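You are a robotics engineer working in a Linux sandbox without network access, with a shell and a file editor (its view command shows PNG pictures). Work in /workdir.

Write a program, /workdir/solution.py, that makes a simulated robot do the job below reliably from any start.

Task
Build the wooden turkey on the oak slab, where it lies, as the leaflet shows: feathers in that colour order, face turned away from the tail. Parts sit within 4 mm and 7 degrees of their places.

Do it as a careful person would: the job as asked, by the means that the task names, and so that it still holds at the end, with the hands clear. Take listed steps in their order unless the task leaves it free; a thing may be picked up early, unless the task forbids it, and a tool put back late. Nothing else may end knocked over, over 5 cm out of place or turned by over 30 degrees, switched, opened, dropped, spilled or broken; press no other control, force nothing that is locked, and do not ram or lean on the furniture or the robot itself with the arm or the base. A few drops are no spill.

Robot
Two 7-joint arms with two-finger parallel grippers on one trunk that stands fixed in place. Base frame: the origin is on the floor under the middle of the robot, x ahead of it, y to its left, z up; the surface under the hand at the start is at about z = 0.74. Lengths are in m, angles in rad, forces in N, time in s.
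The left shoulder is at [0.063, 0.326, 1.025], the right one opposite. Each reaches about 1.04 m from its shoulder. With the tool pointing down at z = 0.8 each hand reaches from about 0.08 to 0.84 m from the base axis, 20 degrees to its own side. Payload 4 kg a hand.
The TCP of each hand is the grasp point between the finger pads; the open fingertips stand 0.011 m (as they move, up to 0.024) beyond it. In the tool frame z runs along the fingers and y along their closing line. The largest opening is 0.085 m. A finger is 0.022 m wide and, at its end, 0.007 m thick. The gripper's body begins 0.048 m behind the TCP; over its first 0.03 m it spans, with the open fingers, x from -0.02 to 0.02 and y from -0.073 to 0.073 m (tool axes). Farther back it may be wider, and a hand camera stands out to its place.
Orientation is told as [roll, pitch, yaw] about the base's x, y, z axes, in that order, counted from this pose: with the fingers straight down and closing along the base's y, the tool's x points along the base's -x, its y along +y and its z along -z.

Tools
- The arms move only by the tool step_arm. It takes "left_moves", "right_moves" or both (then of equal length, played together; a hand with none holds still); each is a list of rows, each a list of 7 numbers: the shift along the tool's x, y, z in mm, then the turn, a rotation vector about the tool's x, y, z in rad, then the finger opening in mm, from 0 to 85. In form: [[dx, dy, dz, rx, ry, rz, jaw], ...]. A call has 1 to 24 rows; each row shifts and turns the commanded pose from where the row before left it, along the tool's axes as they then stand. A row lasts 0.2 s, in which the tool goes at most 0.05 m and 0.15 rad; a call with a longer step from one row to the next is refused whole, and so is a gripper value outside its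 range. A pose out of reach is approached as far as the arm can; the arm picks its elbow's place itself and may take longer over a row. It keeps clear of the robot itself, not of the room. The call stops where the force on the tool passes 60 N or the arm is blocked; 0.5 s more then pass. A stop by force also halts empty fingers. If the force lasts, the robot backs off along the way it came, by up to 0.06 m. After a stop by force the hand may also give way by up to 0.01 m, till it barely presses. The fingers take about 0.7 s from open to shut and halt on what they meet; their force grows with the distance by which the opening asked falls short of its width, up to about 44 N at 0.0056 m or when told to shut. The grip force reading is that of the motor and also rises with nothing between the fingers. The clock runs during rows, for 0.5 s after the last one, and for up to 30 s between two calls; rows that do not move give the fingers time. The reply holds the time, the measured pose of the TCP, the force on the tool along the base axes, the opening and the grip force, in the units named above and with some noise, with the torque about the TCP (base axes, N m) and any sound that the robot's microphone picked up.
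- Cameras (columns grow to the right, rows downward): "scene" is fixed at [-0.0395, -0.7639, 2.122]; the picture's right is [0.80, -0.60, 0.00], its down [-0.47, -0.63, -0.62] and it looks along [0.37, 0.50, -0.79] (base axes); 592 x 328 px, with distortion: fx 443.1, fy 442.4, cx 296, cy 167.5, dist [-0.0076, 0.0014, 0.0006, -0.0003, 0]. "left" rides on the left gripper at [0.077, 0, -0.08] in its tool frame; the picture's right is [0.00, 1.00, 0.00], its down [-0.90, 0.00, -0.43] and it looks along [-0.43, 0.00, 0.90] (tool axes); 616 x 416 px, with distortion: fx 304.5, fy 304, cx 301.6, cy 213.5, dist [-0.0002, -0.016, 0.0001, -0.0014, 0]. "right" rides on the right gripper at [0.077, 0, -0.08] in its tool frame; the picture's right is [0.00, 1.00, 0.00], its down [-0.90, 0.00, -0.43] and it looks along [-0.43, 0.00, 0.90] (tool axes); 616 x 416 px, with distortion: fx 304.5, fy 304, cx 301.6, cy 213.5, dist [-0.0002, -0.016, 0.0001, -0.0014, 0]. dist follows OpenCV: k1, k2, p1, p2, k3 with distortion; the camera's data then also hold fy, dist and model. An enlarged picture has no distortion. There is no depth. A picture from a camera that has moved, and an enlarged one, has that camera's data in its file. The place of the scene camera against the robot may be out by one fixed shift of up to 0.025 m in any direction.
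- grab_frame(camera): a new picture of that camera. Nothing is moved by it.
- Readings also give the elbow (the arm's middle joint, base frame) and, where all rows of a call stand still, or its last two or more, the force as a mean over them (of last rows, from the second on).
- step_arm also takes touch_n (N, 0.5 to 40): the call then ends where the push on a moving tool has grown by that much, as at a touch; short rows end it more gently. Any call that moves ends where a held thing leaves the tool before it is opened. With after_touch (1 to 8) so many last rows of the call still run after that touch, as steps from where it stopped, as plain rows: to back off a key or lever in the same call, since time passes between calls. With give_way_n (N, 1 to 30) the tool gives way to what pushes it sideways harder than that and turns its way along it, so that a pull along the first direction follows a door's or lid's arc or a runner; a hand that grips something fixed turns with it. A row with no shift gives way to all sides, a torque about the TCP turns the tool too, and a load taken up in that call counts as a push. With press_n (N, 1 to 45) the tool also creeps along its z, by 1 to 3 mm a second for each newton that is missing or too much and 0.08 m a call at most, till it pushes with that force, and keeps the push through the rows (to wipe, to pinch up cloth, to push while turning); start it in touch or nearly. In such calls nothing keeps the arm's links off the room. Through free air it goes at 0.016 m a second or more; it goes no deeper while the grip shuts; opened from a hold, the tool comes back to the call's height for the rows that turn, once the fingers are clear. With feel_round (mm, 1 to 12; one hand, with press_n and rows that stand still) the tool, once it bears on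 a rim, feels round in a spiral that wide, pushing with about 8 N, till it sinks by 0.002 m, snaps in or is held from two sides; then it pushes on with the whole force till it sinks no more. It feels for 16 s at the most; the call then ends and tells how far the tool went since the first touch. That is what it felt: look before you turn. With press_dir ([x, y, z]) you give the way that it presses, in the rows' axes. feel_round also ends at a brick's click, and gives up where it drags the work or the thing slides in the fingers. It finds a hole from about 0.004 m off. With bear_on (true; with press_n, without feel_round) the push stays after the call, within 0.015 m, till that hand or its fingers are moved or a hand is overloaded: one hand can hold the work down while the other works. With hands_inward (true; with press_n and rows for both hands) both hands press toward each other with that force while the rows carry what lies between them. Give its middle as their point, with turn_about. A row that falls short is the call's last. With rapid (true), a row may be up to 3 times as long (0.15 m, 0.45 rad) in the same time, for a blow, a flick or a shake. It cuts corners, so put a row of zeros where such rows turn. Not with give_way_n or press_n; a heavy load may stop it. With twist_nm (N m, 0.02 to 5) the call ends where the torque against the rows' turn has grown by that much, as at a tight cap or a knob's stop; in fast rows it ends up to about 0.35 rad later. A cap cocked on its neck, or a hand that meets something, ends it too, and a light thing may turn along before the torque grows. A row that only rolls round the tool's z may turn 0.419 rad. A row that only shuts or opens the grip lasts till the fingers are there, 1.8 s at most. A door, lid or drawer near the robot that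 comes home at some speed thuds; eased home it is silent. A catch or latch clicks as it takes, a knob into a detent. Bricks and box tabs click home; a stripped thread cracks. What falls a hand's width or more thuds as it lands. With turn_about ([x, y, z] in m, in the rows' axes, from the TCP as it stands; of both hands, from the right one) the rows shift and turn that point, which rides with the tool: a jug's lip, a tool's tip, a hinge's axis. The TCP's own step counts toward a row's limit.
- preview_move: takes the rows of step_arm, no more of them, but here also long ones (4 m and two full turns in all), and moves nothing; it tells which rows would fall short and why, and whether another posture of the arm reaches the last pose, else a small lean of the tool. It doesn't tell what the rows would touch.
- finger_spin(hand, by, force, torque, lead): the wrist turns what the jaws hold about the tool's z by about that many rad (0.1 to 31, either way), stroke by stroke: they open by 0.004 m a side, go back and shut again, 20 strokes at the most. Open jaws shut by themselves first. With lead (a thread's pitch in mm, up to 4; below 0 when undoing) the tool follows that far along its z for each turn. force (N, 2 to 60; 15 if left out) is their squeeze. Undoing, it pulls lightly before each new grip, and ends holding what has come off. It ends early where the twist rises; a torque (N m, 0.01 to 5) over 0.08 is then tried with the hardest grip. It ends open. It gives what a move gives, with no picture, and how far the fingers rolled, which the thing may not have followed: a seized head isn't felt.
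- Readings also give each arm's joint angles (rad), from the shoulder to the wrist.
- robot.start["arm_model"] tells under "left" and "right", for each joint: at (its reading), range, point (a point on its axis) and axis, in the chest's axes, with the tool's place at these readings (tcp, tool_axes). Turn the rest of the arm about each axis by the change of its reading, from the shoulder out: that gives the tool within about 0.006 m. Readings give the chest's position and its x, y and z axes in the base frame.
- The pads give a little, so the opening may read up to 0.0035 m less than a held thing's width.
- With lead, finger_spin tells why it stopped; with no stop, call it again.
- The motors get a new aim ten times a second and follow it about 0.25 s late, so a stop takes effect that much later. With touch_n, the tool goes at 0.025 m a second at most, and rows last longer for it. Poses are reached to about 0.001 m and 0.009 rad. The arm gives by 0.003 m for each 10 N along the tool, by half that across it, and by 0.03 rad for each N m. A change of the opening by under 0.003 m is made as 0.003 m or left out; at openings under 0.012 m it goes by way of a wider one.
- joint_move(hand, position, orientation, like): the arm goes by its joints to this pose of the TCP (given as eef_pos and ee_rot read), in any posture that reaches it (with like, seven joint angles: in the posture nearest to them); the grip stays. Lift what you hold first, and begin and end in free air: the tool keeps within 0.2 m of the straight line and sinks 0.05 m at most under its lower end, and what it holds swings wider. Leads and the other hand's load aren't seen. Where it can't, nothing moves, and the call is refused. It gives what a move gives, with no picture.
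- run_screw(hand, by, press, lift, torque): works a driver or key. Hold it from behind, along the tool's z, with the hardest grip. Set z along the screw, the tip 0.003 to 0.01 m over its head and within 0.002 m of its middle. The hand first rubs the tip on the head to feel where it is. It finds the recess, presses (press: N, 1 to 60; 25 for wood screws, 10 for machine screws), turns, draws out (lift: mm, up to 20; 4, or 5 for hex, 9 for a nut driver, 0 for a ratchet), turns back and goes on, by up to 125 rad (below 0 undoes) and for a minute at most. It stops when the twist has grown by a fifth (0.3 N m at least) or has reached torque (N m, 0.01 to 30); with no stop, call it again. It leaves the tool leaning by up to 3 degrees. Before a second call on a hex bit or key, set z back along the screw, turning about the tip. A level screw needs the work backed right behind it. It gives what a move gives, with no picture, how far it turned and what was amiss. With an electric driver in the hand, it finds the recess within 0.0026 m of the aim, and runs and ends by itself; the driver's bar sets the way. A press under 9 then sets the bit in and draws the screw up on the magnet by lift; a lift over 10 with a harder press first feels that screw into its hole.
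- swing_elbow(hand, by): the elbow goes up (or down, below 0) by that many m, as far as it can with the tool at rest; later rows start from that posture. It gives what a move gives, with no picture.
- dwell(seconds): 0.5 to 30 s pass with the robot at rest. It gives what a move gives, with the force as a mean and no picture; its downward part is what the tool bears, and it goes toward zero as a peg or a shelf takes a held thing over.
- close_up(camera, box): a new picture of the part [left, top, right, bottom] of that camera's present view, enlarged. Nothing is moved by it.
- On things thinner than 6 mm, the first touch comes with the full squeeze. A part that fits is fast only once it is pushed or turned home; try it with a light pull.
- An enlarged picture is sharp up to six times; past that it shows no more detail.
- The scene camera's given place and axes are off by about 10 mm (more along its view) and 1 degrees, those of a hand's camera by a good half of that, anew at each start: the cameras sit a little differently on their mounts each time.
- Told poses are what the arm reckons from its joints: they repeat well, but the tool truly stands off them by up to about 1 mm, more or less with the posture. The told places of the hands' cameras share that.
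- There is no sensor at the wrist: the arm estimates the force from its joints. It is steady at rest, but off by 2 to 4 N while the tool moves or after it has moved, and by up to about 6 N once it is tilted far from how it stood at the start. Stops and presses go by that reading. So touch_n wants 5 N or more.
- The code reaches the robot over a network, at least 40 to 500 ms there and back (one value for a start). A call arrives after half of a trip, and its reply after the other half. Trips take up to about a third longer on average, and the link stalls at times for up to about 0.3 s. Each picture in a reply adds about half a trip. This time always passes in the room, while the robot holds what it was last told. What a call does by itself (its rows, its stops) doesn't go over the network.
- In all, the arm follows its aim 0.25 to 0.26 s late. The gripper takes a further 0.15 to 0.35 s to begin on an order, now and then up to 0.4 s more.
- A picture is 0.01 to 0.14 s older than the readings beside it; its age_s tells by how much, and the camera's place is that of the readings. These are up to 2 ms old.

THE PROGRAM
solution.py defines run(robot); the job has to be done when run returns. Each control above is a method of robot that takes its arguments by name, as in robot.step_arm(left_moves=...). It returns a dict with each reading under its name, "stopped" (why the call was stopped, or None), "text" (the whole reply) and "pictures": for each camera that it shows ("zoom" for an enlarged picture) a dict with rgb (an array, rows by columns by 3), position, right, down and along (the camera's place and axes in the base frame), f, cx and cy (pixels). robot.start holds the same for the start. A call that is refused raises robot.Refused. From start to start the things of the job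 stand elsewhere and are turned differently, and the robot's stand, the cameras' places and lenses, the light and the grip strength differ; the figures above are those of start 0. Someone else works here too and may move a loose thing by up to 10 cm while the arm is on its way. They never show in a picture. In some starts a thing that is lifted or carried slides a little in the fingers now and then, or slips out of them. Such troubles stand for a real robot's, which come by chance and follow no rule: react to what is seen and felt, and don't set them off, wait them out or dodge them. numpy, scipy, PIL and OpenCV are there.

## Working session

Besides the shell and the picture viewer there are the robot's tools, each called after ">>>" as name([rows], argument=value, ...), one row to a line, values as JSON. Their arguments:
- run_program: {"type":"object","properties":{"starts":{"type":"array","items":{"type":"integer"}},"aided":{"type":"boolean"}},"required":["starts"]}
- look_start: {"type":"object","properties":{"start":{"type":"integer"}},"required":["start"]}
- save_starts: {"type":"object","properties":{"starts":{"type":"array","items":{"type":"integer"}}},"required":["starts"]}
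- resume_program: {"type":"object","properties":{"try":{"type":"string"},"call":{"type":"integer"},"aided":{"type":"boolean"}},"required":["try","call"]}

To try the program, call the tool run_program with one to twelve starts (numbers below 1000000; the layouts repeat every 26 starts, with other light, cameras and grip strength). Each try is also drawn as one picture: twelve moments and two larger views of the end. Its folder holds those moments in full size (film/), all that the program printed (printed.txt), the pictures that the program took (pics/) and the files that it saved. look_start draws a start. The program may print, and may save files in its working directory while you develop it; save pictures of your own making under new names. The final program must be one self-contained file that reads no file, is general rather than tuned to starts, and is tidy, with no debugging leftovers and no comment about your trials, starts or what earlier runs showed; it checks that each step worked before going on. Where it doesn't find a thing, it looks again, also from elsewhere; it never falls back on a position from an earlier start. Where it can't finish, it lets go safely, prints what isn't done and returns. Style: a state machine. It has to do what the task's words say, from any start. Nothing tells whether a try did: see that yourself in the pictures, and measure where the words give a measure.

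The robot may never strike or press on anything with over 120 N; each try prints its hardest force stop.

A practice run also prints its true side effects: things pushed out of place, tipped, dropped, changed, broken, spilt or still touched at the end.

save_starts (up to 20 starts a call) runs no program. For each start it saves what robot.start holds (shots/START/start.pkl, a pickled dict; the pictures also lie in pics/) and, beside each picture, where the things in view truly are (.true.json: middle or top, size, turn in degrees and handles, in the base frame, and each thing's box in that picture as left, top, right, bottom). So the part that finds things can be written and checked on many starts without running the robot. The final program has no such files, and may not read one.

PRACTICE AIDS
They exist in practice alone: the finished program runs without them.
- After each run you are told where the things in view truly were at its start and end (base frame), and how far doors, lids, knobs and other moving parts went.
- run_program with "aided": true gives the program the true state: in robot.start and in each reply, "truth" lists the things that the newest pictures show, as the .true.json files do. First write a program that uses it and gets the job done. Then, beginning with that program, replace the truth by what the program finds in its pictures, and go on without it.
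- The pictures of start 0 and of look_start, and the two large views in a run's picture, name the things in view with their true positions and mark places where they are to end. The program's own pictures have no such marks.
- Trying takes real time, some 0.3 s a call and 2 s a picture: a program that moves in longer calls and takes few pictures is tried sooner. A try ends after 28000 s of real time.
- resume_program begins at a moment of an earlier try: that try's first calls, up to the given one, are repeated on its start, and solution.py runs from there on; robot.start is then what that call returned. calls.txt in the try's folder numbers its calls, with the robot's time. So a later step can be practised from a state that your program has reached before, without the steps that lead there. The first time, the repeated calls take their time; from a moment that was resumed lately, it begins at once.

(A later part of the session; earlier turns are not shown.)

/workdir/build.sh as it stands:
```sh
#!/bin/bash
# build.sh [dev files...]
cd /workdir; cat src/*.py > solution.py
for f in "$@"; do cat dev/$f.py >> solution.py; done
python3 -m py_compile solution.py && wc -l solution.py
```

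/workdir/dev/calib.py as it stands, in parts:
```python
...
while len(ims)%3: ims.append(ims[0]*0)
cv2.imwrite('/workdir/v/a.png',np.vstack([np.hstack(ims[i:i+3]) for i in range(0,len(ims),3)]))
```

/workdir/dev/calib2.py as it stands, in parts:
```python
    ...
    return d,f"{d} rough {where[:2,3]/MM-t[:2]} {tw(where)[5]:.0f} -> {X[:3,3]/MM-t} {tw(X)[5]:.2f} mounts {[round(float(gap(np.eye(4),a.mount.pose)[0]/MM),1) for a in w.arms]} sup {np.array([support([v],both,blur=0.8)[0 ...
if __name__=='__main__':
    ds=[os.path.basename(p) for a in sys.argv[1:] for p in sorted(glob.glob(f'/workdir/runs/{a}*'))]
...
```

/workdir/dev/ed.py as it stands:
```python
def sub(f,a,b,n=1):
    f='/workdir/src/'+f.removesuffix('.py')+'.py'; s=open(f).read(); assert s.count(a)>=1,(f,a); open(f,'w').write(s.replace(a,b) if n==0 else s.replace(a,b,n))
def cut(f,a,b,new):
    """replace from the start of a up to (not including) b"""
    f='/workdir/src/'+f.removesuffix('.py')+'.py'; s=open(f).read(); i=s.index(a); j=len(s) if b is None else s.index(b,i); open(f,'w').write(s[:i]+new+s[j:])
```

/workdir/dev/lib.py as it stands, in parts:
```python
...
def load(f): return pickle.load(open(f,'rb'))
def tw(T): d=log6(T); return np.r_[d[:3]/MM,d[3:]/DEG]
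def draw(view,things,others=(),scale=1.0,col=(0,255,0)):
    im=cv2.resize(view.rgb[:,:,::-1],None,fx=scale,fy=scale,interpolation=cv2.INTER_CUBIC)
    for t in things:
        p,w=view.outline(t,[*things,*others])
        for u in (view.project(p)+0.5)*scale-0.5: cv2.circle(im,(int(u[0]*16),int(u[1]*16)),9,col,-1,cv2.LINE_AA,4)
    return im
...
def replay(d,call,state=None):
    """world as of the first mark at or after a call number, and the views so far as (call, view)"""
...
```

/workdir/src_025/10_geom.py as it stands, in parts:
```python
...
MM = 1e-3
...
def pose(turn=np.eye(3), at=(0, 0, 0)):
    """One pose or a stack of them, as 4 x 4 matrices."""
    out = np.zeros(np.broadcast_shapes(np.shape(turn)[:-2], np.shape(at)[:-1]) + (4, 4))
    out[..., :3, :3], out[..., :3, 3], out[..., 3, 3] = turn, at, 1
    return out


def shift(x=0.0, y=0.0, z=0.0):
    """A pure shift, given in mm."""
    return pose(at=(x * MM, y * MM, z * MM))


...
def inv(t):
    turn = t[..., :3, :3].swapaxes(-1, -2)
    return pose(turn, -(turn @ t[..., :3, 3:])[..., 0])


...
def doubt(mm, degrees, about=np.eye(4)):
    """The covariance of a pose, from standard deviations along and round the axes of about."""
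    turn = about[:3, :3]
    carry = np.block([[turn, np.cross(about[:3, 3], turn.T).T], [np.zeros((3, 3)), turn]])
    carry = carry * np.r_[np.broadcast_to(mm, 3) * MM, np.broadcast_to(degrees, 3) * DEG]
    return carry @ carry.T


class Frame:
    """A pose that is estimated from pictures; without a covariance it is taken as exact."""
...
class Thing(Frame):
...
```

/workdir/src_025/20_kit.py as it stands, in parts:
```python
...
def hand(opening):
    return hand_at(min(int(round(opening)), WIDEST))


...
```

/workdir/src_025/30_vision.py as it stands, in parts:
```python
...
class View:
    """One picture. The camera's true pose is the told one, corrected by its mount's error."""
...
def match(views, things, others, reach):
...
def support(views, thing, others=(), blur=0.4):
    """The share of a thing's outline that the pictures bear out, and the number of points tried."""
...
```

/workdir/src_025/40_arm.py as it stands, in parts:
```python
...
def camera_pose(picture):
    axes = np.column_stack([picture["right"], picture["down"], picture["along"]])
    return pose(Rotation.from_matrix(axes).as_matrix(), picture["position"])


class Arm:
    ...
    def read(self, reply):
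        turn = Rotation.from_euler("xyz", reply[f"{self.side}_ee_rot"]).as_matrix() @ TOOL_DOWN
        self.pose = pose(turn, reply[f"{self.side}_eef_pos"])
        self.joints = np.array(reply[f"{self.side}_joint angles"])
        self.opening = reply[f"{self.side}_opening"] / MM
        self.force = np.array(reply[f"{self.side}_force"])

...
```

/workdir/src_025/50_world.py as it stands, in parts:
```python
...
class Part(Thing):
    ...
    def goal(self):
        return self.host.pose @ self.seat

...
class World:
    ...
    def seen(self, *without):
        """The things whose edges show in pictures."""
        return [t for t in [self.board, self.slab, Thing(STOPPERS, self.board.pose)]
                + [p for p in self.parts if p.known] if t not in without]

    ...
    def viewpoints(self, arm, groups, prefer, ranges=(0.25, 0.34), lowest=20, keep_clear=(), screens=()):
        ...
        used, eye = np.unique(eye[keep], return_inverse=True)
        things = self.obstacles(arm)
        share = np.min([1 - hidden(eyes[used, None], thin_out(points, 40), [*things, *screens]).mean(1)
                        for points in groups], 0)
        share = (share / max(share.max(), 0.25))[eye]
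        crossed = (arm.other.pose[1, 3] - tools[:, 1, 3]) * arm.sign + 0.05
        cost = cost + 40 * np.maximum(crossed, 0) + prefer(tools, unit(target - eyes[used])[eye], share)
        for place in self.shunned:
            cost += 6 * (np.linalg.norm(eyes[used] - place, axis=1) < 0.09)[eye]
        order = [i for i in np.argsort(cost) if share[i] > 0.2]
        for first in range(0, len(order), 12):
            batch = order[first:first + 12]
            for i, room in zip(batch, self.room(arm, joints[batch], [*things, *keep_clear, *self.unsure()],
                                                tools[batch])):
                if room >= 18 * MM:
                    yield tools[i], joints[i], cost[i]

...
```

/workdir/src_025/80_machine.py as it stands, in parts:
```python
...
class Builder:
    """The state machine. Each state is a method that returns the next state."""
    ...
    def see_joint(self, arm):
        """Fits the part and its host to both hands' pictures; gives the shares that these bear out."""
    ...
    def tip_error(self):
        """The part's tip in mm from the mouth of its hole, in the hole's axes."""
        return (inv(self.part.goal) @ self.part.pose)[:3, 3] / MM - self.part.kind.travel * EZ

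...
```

```bash
cd /workdir/dev && cat > re136.py <<'E'
from lib import *
import lib
w,V,S=replay('026_start136',158,'joint'); b=Builder.__new__(Builder); b.world=w; b.part=p=w.parts[S['part']]; b.troubles=Counter()
arm=w.left
def pic(c):
    d=json.load(open(f'/workdir/runs/025_start136/pics/{c:03d}_zoom.json')); d['rgb']=cv2.imread(f'/workdir/runs/025_start136/pics/{c:03d}_zoom.png')[:,:,::-1]; return d
def views(c):
    P=[pic(c),pic(c+1)]
    for a,q in zip((w.left,w.right),P): a.pose=camera_pose(q)@inv(a.lens)
    out=[]
    for a,q,tr in zip((w.left,w.right),P,(None,doubt(2,0.15))):
        out.append(View(q,Frame(camera_pose(q),tr),a.mount,[Thing(hand(a.opening).jaws,a.pose),Thing(hand(a.other.opening).shape,a.other.pose)],a.blue))
    return out
if __name__=='__main__':
  ims=[]
  for c in map(int,sys.argv[1:]):
    vs=views(c); p.pose=arm.pose@arm.hold
    b.look_from=lambda *a:vs
    sh=b.see_joint(arm)
    print(c,np.array(sh),'tip',b.tip_error(),'rot',tw(inv(p.goal)@p.pose)[3:],'host misfit',tw(inv(p.host.goal)@p.host.pose),'told',tw(inv(vs[1].told.guess)@vs[1].told.pose),'hold',tw(inv(S['arms'][0][3])@arm.hold),[[round(x,2) for x in support([v],t,w.seen(),0.5)] for v in vs for t in (p,p.host)])
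    ims+=[draw(v,[p,p.host],w.seen(),1.5) for v in vs]
  cv2.imwrite('/workdir/v/a.png',np.vstack([np.hstack(ims[i:i+2]) for i in range(max(0,len(ims)-4),len(ims),2)]))
E
../py re136.py 196 200 205 211 218 225 230 237 245 254 263 272 280 290
```

```text
196 [0.72 0.96] tip [  0.6  -80.   100.95] rot [-74.64   0.62   3.99] host misfit [ 0.93  0.26 -0.53 -0.21 -0.02 -0.39] told [ 0.45 -0.04  1.23 -0.03  0.02 -0.08] hold [  -1.38  -17.52    1.22   -2.05  -23.44 -176.47] [[0.75, 98], [0.99, 21], [0.64, 33], [0.95, 207]]
200 [0.73 0.93] tip [ -4.47 -79.13  62.95] rot [-66.23   2.7   -0.25] host misfit [ 1.64  0.59 -0.6  -0.15 -0.05 -0.17] told [ 0.63 -0.16  2.04 -0.    0.02 -0.07] hold [   3.47  -28.63    0.74    3.75  -37.73 -174.93] [[0.84, 111], [0.83, 65], [0.58, 75], [0.96, 218]]
205 [0.69 0.91] tip [ -5.51 -81.04  60.17] rot [-67.13   3.65   0.75] host misfit [ 1.47  1.2  -1.2   0.04  0.17  0.27] told [ 0.32 -0.33  3.03  0.09  0.   -0.04] hold [   4.28  -27.38   -0.67    4.11  -35.43 -174.54] [[0.84, 82], [0.84, 71], [0.55, 86], [0.94, 217]]
211 [0.66 0.96] tip [ -5.75 -80.68  61.49] rot [-67.     6.05   1.52] host misfit [ 2.04  1.15 -1.26 -0.02 -0.15 -0.09] told [ 0.05 -0.6   2.62  0.04  0.02  0.03] hold [   5.37  -27.06   -1.18    4.94  -34.94 -173.87] [[0.81, 73], [0.97, 60], [0.55, 96], [0.96, 214]]
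218 [0.71 0.93] tip [ -5.2  -81.67  62.58] rot [-67.98   4.27   0.81] host misfit [ 2.13 -0.23 -0.21 -0.15 -0.14  0.05] told [ 0.7   0.81  2.42  0.01  0.05 -0.1 ] hold [   2.98  -24.95   -1.71    3.35  -34.2  -175.69] [[0.83, 109], [0.9, 60], [0.56, 82], [0.94, 223]]
225 [0.68 0.96] tip [ -5.31 -80.38  62.14] rot [-67.36   5.42   1.96] host misfit [ 2.22 -0.52  0.07 -0.14 -0.02 -0.01] told [ 0.91  0.9   2.92 -0.04  0.06 -0.12] hold [   4.35  -25.66   -1.6     4.09  -35.27 -174.16] [[0.79, 79], [0.98, 54], [0.55, 73], [0.96, 235]]
230 [0.82 0.96] tip [ -4.16 -82.37  63.77] rot [-68.61   4.44   2.4 ] host misfit [ 1.81 -0.55  0.26 -0.21  0.05 -0.06] told [ 1.12  0.92  2.45 -0.06  0.06 -0.17] hold [   2.67  -23.83   -3.01    2.62  -32.81 -174.71] [[0.87, 88], [0.98, 53], [0.72, 45], [0.95, 235]]
237 [0.76 0.89] tip [ -7.26 -80.62  65.34] rot [-69.25   5.39   0.12] host misfit [ 2.41  0.55 -0.5  -0.01 -0.19  0.6 ] told [ 0.46  0.51  3.27  0.06  0.07 -0.01] hold [   6.59  -24.76   -1.71    6.11  -33.24 -174.36] [[0.81, 73], [0.73, 73], [0.69, 55], [0.94, 214]]
245 [0.72 0.94] tip [ -4.11 -80.27  61.53] rot [-66.71   2.8    0.8 ] host misfit [ 1.75 -1.06  0.59 -0.15  0.05 -0.17] told [ 1.14  1.71  2.62 -0.05  0.06 -0.12] hold [   3.27  -25.73   -1.02    3.74  -36.57 -175.47] [[0.84, 105], [0.92, 53], [0.52, 56], [0.95, 239]]
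254 [0.76 0.95] tip [ -3.71 -86.32  61.99] rot [-67.77   2.41   0.94] host misfit [ 1.47 -0.54  0.31 -0.09  0.02 -0.31] told [ 0.72  1.23  2.32 -0.06  0.06 -0.02] hold [   2.31  -26.57   -6.44    2.52  -35.28 -175.69] [[0.87, 84], [0.95, 67], [0.52, 37], [0.95, 234]]
263 [0.69 0.94] tip [ -4.92 -85.62  61.35] rot [-67.34   3.9    1.46] host misfit [ 1.6   0.03  0.05 -0.09  0.06 -0.29] told [ 0.9   0.78  2.7  -0.03  0.04 -0.04] hold [   4.96  -26.98   -6.31    4.34  -35.13 -174.48] [[0.84, 63], [0.92, 78], [0.46, 39], [0.95, 237]]
272 [0.82 0.93] tip [ -4.01 -87.6   62.89] rot [-69.04   3.59   1.34] host misfit [ 1.67 -0.63  0.52 -0.03 -0.02 -0.18] told [ 0.76  1.49  2.36 -0.08  0.05  0.02] hold [   2.9   -23.64   -7.52    2.91  -32.99 -175.71] [[0.87, 84], [0.88, 65], [0.58, 19], [0.95, 239]]
280 [0.76 0.96] tip [ -1.8  -87.82  68.72] rot [-73.18   0.78   1.93] host misfit [ 1.68 -0.68  0.7  -0.03  0.07 -0.11] told [ 1.02  1.91  2.53 -0.03  0.05  0.01] hold [ -1.77 -18.61 -10.04   0.77  26.52 177.7 ] [[0.8, 83], [0.98, 64], [0.61, 24], [0.96, 238]]
290 [0.77 0.96] tip [ -4.88 -90.13  73.38] rot [-75.14   5.07   1.58] host misfit [ 1.63 -0.48  0.52 -0.09 -0.03 -0.18] told [ 0.84  1.4   2.39 -0.05  0.07 -0.02] hold [   4.38  -14.65  -11.16    3.98  -23.16 -176.26] [[0.83, 68], [0.97, 71], [0.59, 22], [0.95, 236]]
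```

```bash
cd /workdir/dev && python3 - <<'E'
s=open('re136.py').read()
s=s.replace("  ims=[]\n","  ims=[]\n  views(205); arm.hold=inv(arm.pose)@p.goal@shift(z=p.kind.travel+4); H0=arm.hold; print(inv(H0)[:3,3]/MM,inv(H0)[:3,2],arm.pose[:3,2])\n").replace("inv(S['arms'][0][3])","inv(H0)")
open('re136.py','w').write(s)
E
../py re136.py 196 200 205 211 218 225 230 237 245 254 263 272 280 290
```

```text
[-0.09  8.4  89.47] [-0.01 -0.7  -0.71] [-0.01 -0.08 -1.  ]
196 [0.97 0.96] tip [-1.42 -0.65 36.9 ] rot [ 0.32 -0.34  0.43] host misfit [ 1.43 -0.38  0.23 -0.04  0.12 -0.27] told [ 0.88  0.97  2.27 -0.04  0.02  0.02] hold [0.41 0.76 0.18 0.25 0.55 0.53] [[0.95, 55], [0.97, 64], [0.97, 199], [0.96, 223]]
200 [0.91 0.92] tip [0.46 0.05 8.13] rot [-0.52 -0.58 -0.89] host misfit [ 1.47 -0.89  0.9   0.03  0.06 -0.19] told [ 1.02  1.98  2.24 -0.    0.05  0.07] hold [ 0.39  0.72  0.5   0.16  0.6  -0.41] [[0.93, 56], [0.83, 87], [0.91, 229], [0.96, 241]]
205 [0.92 0.92] tip [ 1.99 -0.48  3.89] rot [-0.26 -1.76 -0.13] host misfit [ 2.13 -1.3   0.93  0.05 -0.06  0.51] told [ 1.11  2.4   3.42  0.03  0.1  -0.07] hold [ 3.41  0.16  0.64 -0.24 -1.07  0.41] [[0.95, 36], [0.85, 78], [0.92, 231], [0.95, 235]]
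211 [0.93 0.94] tip [1.36 0.85 5.21] rot [ 0.32 -0.02  0.26] host misfit [ 1.83 -2.23  1.36 -0.21  0.08 -0.15] told [ 1.62  2.64  2.51 -0.08  0.04 -0.13] hold [ 2.69  0.34  1.52 -0.19 -0.62  0.55] [[0.93, 36], [0.89, 76], [0.93, 227], [0.95, 238]]
218 [0.92 0.91] tip [ 0.27 -0.22  5.27] rot [-0.29 -0.21 -0.54] host misfit [ 1.88 -1.11  0.72 -0.    0.02  0.07] told [ 1.02  2.1   2.83  0.01  0.04 -0.01] hold [ 2.95  0.23  0.25 -0.16 -0.83  0.19] [[0.94, 36], [0.8, 74], [0.92, 233], [0.95, 234]]
225 [0.92 0.93] tip [0.28 0.69 5.79] rot [-0.41  0.24  0.15] host misfit [ 2.22 -0.8   0.51 -0.    0.   -0.01] told [ 0.99  1.71  2.97 -0.    0.05  0.01] hold [ 2.61  0.28  0.13 -0.07 -0.66  0.39] [[0.95, 36], [0.85, 68], [0.91, 233], [0.96, 235]]
230 [0.9  0.94] tip [-1.17  0.7   6.18] rot [-0.03  0.69 -0.27] host misfit [ 1.86 -0.79  0.66 -0.03  0.04 -0.09] told [ 1.05  1.78  2.64 -0.01  0.05 -0.  ] hold [ 1.27  0.46  0.04 -0.    0.07  0.09] [[0.93, 36], [0.88, 65], [0.89, 232], [0.95, 235]]
237 [0.91 0.9 ] tip [0.66 0.58 6.52] rot [-0.78 -0.12 -0.44] host misfit [ 2.3  -0.68  0.75  0.1  -0.16  0.42] told [0.75 1.92 3.41 0.01 0.11 0.06] hold [ 0.92  0.7   0.48  0.11  0.25 -0.18] [[0.94, 36], [0.77, 85], [0.9, 230], [0.95, 235]]
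245 [0.91 0.93] tip [0.1  0.45 5.94] rot [-0.24 -0.04  0.6 ] host misfit [ 1.89 -1.15  0.8  -0.03 -0.1  -0.39] told [ 0.79  1.85  2.5  -0.09  0.09  0.03] hold [ 1.6   0.48  0.31  0.05 -0.1   0.27] [[0.95, 36], [0.87, 74], [0.9, 231], [0.95, 239]]
254 [0.91 0.95] tip [ 0.33 -0.63  6.38] rot [-0.5  -0.52 -0.14] host misfit [ 1.57 -0.69  0.55 -0.01 -0.04 -0.42] told [ 0.61  1.66  2.38 -0.04  0.08  0.06] hold [ 1.89  0.37 -0.17 -0.   -0.29  0.02] [[0.94, 36], [0.94, 75], [0.91, 233], [0.95, 234]]
263 [0.91 0.94] tip [1.7  0.48 6.39] rot [-0.16 -1.04  0.72] host misfit [ 1.64 -0.48  0.64  0.    0.06 -0.3 ] told [1.02 1.75 2.71 0.   0.04 0.06] hold [ 2.79  0.35  0.07 -0.04 -0.76  0.37] [[0.93, 36], [0.92, 77], [0.9, 232], [0.95, 238]]
272 [0.92 0.92] tip [ 0.9  -0.91  4.92] rot [-0.32 -0.19  0.  ] host misfit [ 1.71 -0.52  0.46 -0.01 -0.08 -0.32] told [ 0.66  1.4   2.38 -0.07  0.05  0.04] hold [ 2.61  0.28 -0.21 -0.04 -0.68  0.3 ] [[0.94, 36], [0.85, 71], [0.92, 231], [0.95, 239]]
280 [0.92 0.96] tip [-1.53  1.57  6.33] rot [-0.21 -0.34 -0.27] host misfit [ 1.73 -0.61  0.64 -0.    0.04 -0.11] told [1.02 1.98 2.8  0.01 0.03 0.02] hold [ 2.83  0.38  0.11 -0.04 -0.77  0.3 ] [[0.95, 36], [0.95, 66], [0.91, 233], [0.96, 237]]
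290 [0.91 0.95] tip [-0.06  0.71  6.47] rot [-0.05  0.58 -0.38] host misfit [ 1.68 -0.66  0.76 -0.04 -0.06 -0.24] told [ 0.86  1.8   2.45 -0.03  0.07  0.03] hold [1.39 0.53 0.07 0.08 0.01 0.16] [[0.94, 36], [0.95, 76], [0.91, 233], [0.95, 236]]
```

View /workdir/v/a.png

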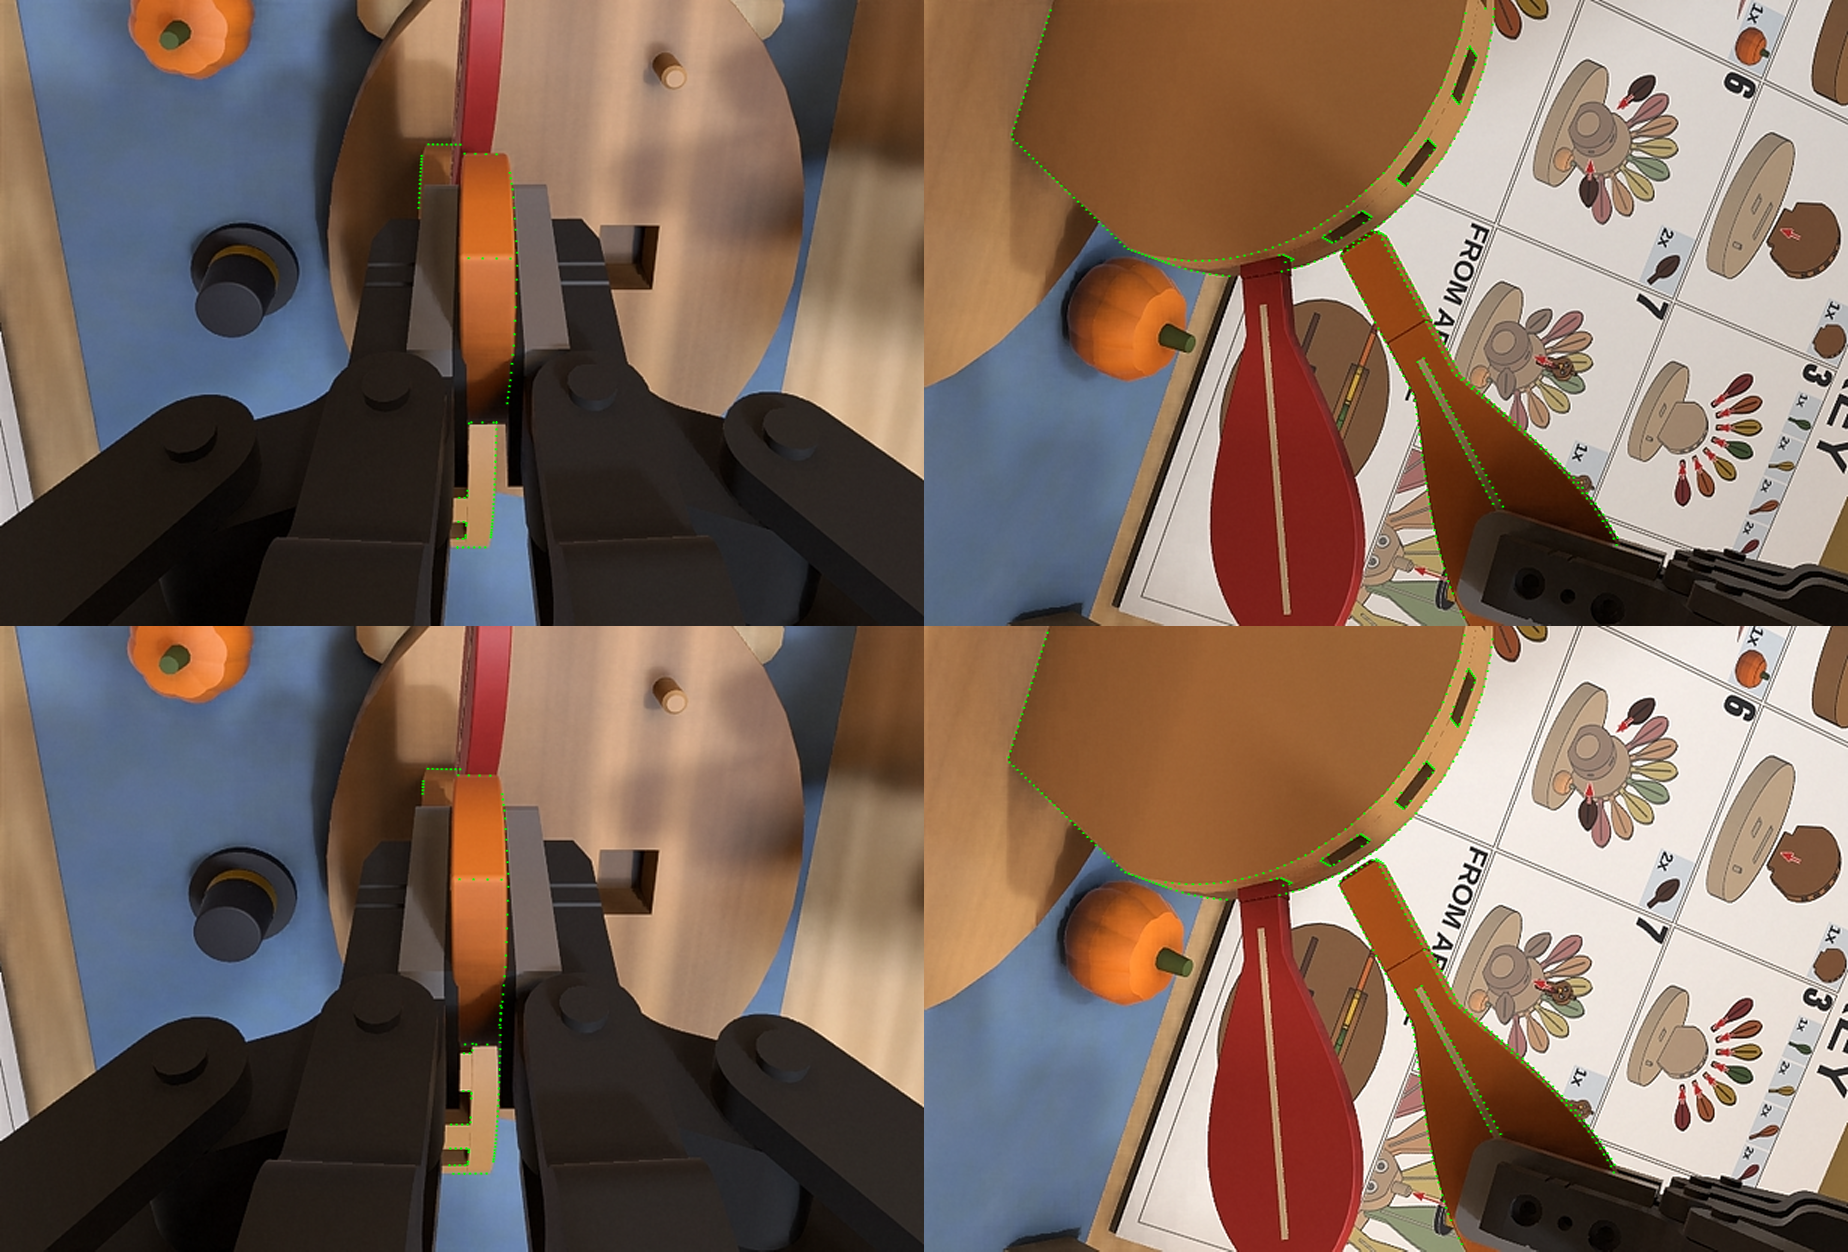

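```bash
cd /workdir && cat dev/tries.py; python3 - <<'E'
import glob,re,collections
H=collections.defaultdict(list)
for f in sorted(glob.glob('runs/02[124]_start*/trace.txt')):
    cur=None;n=0
    for l in open(f):
        m=re.match(r'\[\d+\|\d+s\] (\w+) (.*)',l)
        if not m: continue
        if m[1]=='INSERT': n+=1
        if m[1]=='RELEASE':
            H[m[2].split()[-1]].append(n)
            if n>=5: print(f,m[2],n)
            n=0
for k,v in H.items(): print(k,len(v),sorted(collections.Counter(v).items()))
E
```

```text
import re,glob,sys,numpy as np
from collections import defaultdict
D=defaultdict(list)
for f in sorted(glob.glob(f'/workdir/runs/{sys.argv[1]}*/trace.txt')):
    n=0;k=0
    for l in open(f):
        m=re.match(r'\[.*\] (\w+) (.*)',l)
        if m:
            if m.group(1)=='INSERT': n+=1
            if m.group(1)=='RELEASE': k+=1; D[m.group(2).split()[-1]].append(n); n=0
for k,v in D.items(): print(k,''.join(map(str,v)))
runs/022_start112/trace.txt wing 12
runs/024_start116/trace.txt red feather 6
runs/024_start119/trace.txt red feather 6
runs/024_start123/trace.txt red feather 5
tail 33 [(1, 29), (2, 4)]
feather 225 [(1, 211), (2, 7), (4, 4), (5, 1), (6, 2)]
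body 31 [(1, 26), (2, 5)]
pumpkin 31 [(1, 29), (2, 1), (4, 1)]
wing 61 [(1, 55), (2, 4), (4, 1), (12, 1)]
head 29 [(1, 29)]
hat 29 [(1, 29)]
```

```bash
cd /workdir && python3 - <<'E'
import re
for f in ('022_start112','024_start116','024_start119','024_start123'):
    L=open(f'runs/{f}/trace.txt').read().split('\n'); n=0; last=0
    for i,l in enumerate(L):
        m=re.match(r'\[\d+\|\d+s\] (\w+) (.*)',l)
        if not m: continue
        if m[1]=='CARRY': last=i
        if m[1]=='INSERT': n+=1
        if m[1]=='RELEASE':
            if n>=5:
                print('=====',f,m[2],n)
                t=[x for x in L[:last] if 'take' in x][-1]; print(t[:120])
                for x in L[last:i+2]:
                    if 'place' in x or 'push' in x and 'before' not in x: print(x[:110])
                    elif 'joint[' in x and x is L[i-1]: print(x[:170])
            n=0
E
```

```text
===== 022_start112 wing 12
   take left w36 c5.3 at[11.06  0.   66.16] z[-0.5   0.   -0.87] dir [ 0.5   0.   -0.87] corr [-0.29  0.34 -0.38  0.03  
   place left dir [ 0.5  -0.79 -0.35] watch [ 0.18  0.51 -0.84]
   push 4.5 None tip [ 1.27  0.11 -0.32] F [-0.87 -1.11  8.48]
   push 4.5 None tip [ 1.49 -0.27  0.41] F [-2.06 -1.16  9.29]
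   push 4.5 None tip [1.58 0.68 0.67] F [-1.94 -1.13  9.15]
   push 4.5 None tip [ 0.99 -0.52  0.65] F [-1.39 -1.81  7.92]
   push 4.5 None tip [1.88 1.18 0.35] F [-2.03 -0.95  9.52]
   push 4.5 None tip [-0.02 -2.1  -0.76] F [-1.28 -2.71  6.24]
   push 4.5 None tip [ 0.83 -0.95 -0.08] F [-1.09 -1.23  7.98]
   push 4.5 None tip [ 0.29 -0.28  0.52] F [-2.09 -1.08  9.24]
   push 4.5 None tip [2.26 0.77 0.7 ] F [-2.61 -1.3   9.03]
   push 4.5 None tip [-0.12 -0.31  0.26] F [-1.77 -0.35  9.12]
   push 4.5 None tip [0.65 0.65 0.23] F [-2.75 -1.49 10.  ]
   push 4.5 None tip [ 0.63 -1.77 -4.54] F [-0.98 -2.09  2.86]
   push 20.0 None tip [  0.82  -1.95 -17.81] F [-0.96 -4.43  5.17]
   joint[578] [0.88 0.9 ] tip [  0.1   -3.73 -18.23] rot [-1.7  -0.88 -0.28] part [-0.15 -2.05 -0.16 -0.94  0.04  0.06] host [-0.51  0.27  0.34]
===== 024_start116 red feather 6
   take right w6 c0.3 at[ 0.   -4.56 89.9 ] z[ 0.    0.5  -0.87] dir [ 0.    0.5  -0.87] corr [-0.3  -0.96  0.54 -0.07 -
   place right dir [ 0.    0.49 -0.87] watch [ 0.81 -0.26 -0.53]
   push 4.5 None tip [1.91 1.26 0.45] F [-0.4   1.54  7.57]
   push 4.5 None tip [ 1.6  -0.3   0.87] F [-0.74 -0.01  6.67]
   push 4.5 None tip [ 2.31 -0.39  1.29] F [-0.55  1.12  7.31]
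   push 4.5 None tip [ 0.3   0.5  -0.46] F [-0.54  1.04  5.43]
   push 4.5 None tip [ 2.67 -0.76  0.52] F [-0.87  0.26  7.4 ]
   push 4.5 None tip [-0.85  0.81 -4.13] F [0.3  0.62 0.13]
   push 20.5 None tip [ -0.75   1.01 -18.88] F [0.16 0.61 4.38]
   joint[151] [0.93 0.96] tip [ -1.78   1.26 -18.88] rot [ 0.05 -0.03  0.37] part [-0.99  0.28  0.13  0.18  0.36  0.14] host [-0.2  -0.06  0.1 ]
===== 024_start119 red feather 6
   take right w6 c0.3 at[ 0.   -4.56 89.9 ] z[ 0.    0.5  -0.87] dir [-0.    0.5  -0.87] corr [-0.36  0.32  0.28 -0.02  
   place right dir [-0.01  0.49 -0.87] watch [ 0.81 -0.27 -0.53]
   push 4.5 None tip [ 1.69 -0.12  0.69] F [-0.94  1.52  7.57]
   push 4.5 None tip [1.29 0.51 0.6 ] F [-1.09  1.01  7.26]
   push 4.5 None tip [2.45 0.1  0.35] F [-0.9   1.4   8.18]
   push 4.5 None tip [ 0.26  0.64 -0.18] F [-1.67  1.49  6.02]
   push 4.5 None tip [ 2.02 -0.67  0.03] F [-0.79  0.67  6.25]
   push 4.5 None tip [-0.64  0.48 -4.3 ] F [-0.01  0.22  0.82]
   push 20.5 None tip [ -1.02   0.89 -18.68] F [ 0.6  -0.45  5.99]
   joint[182] [0.94 0.95] tip [ -1.84   0.96 -18.83] rot [ 0.02 -0.14  0.85] part [-0.48  0.28 -0.46  0.18  0.3   0.17] host [0.11 0.43 0.04]
===== 024_start123 red feather 5
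   take right w6 c0.3 at[ 0.   -4.56 89.9 ] z[ 0.    0.5  -0.87] dir [-0.    0.5  -0.87] corr [-0.13  1.27  0.03  0.08  
   place right dir [ 0.01  0.5  -0.87] watch [-0.41 -0.59 -0.69]
   push 4.5 None tip [1.31 0.41 1.38] F [-0.54  1.19  7.95]
   push 4.5 None tip [1.81 0.02 1.77] F [-1.53  1.21  9.12]
   push 4.5 None tip [ 2.06 -0.06  1.5 ] F [-0.63  0.96  8.16]
   push 4.5 None tip [2.7  1.04 1.88] F [-0.53  0.89  8.25]
   push 4.5 None tip [-0.59 -1.31 -4.34] F [ 0.29 -0.6   1.04]
   push 20.5 None tip [  0.    -1.56 -18.21] F [-0.35 -0.91  6.39]
   joint[160] [0.92 0.96] tip [ -2.21  -5.15 -18.56] rot [-1.61  0.69  1.15] part [-1.3  -2.58  0.16 -1.9   0.85  0.07] host [-0.13 -0.48  0.83]
```

```bash
cd /workdir/dev && python3 - <<'E'
from ed import *
sub('50_world','cost += 6 * (np.linalg.norm(eyes[used] - place, axis=1) < 0.09)[eye]','cost += 10 * (np.linalg.norm(eyes[used] - place, axis=1) < 0.09)[eye]')
E
cd .. && cat > dev/maxt.py <<'E'

MAXT=40
E
./build.sh log maxt trace
```

```text
2455 solution.py
```

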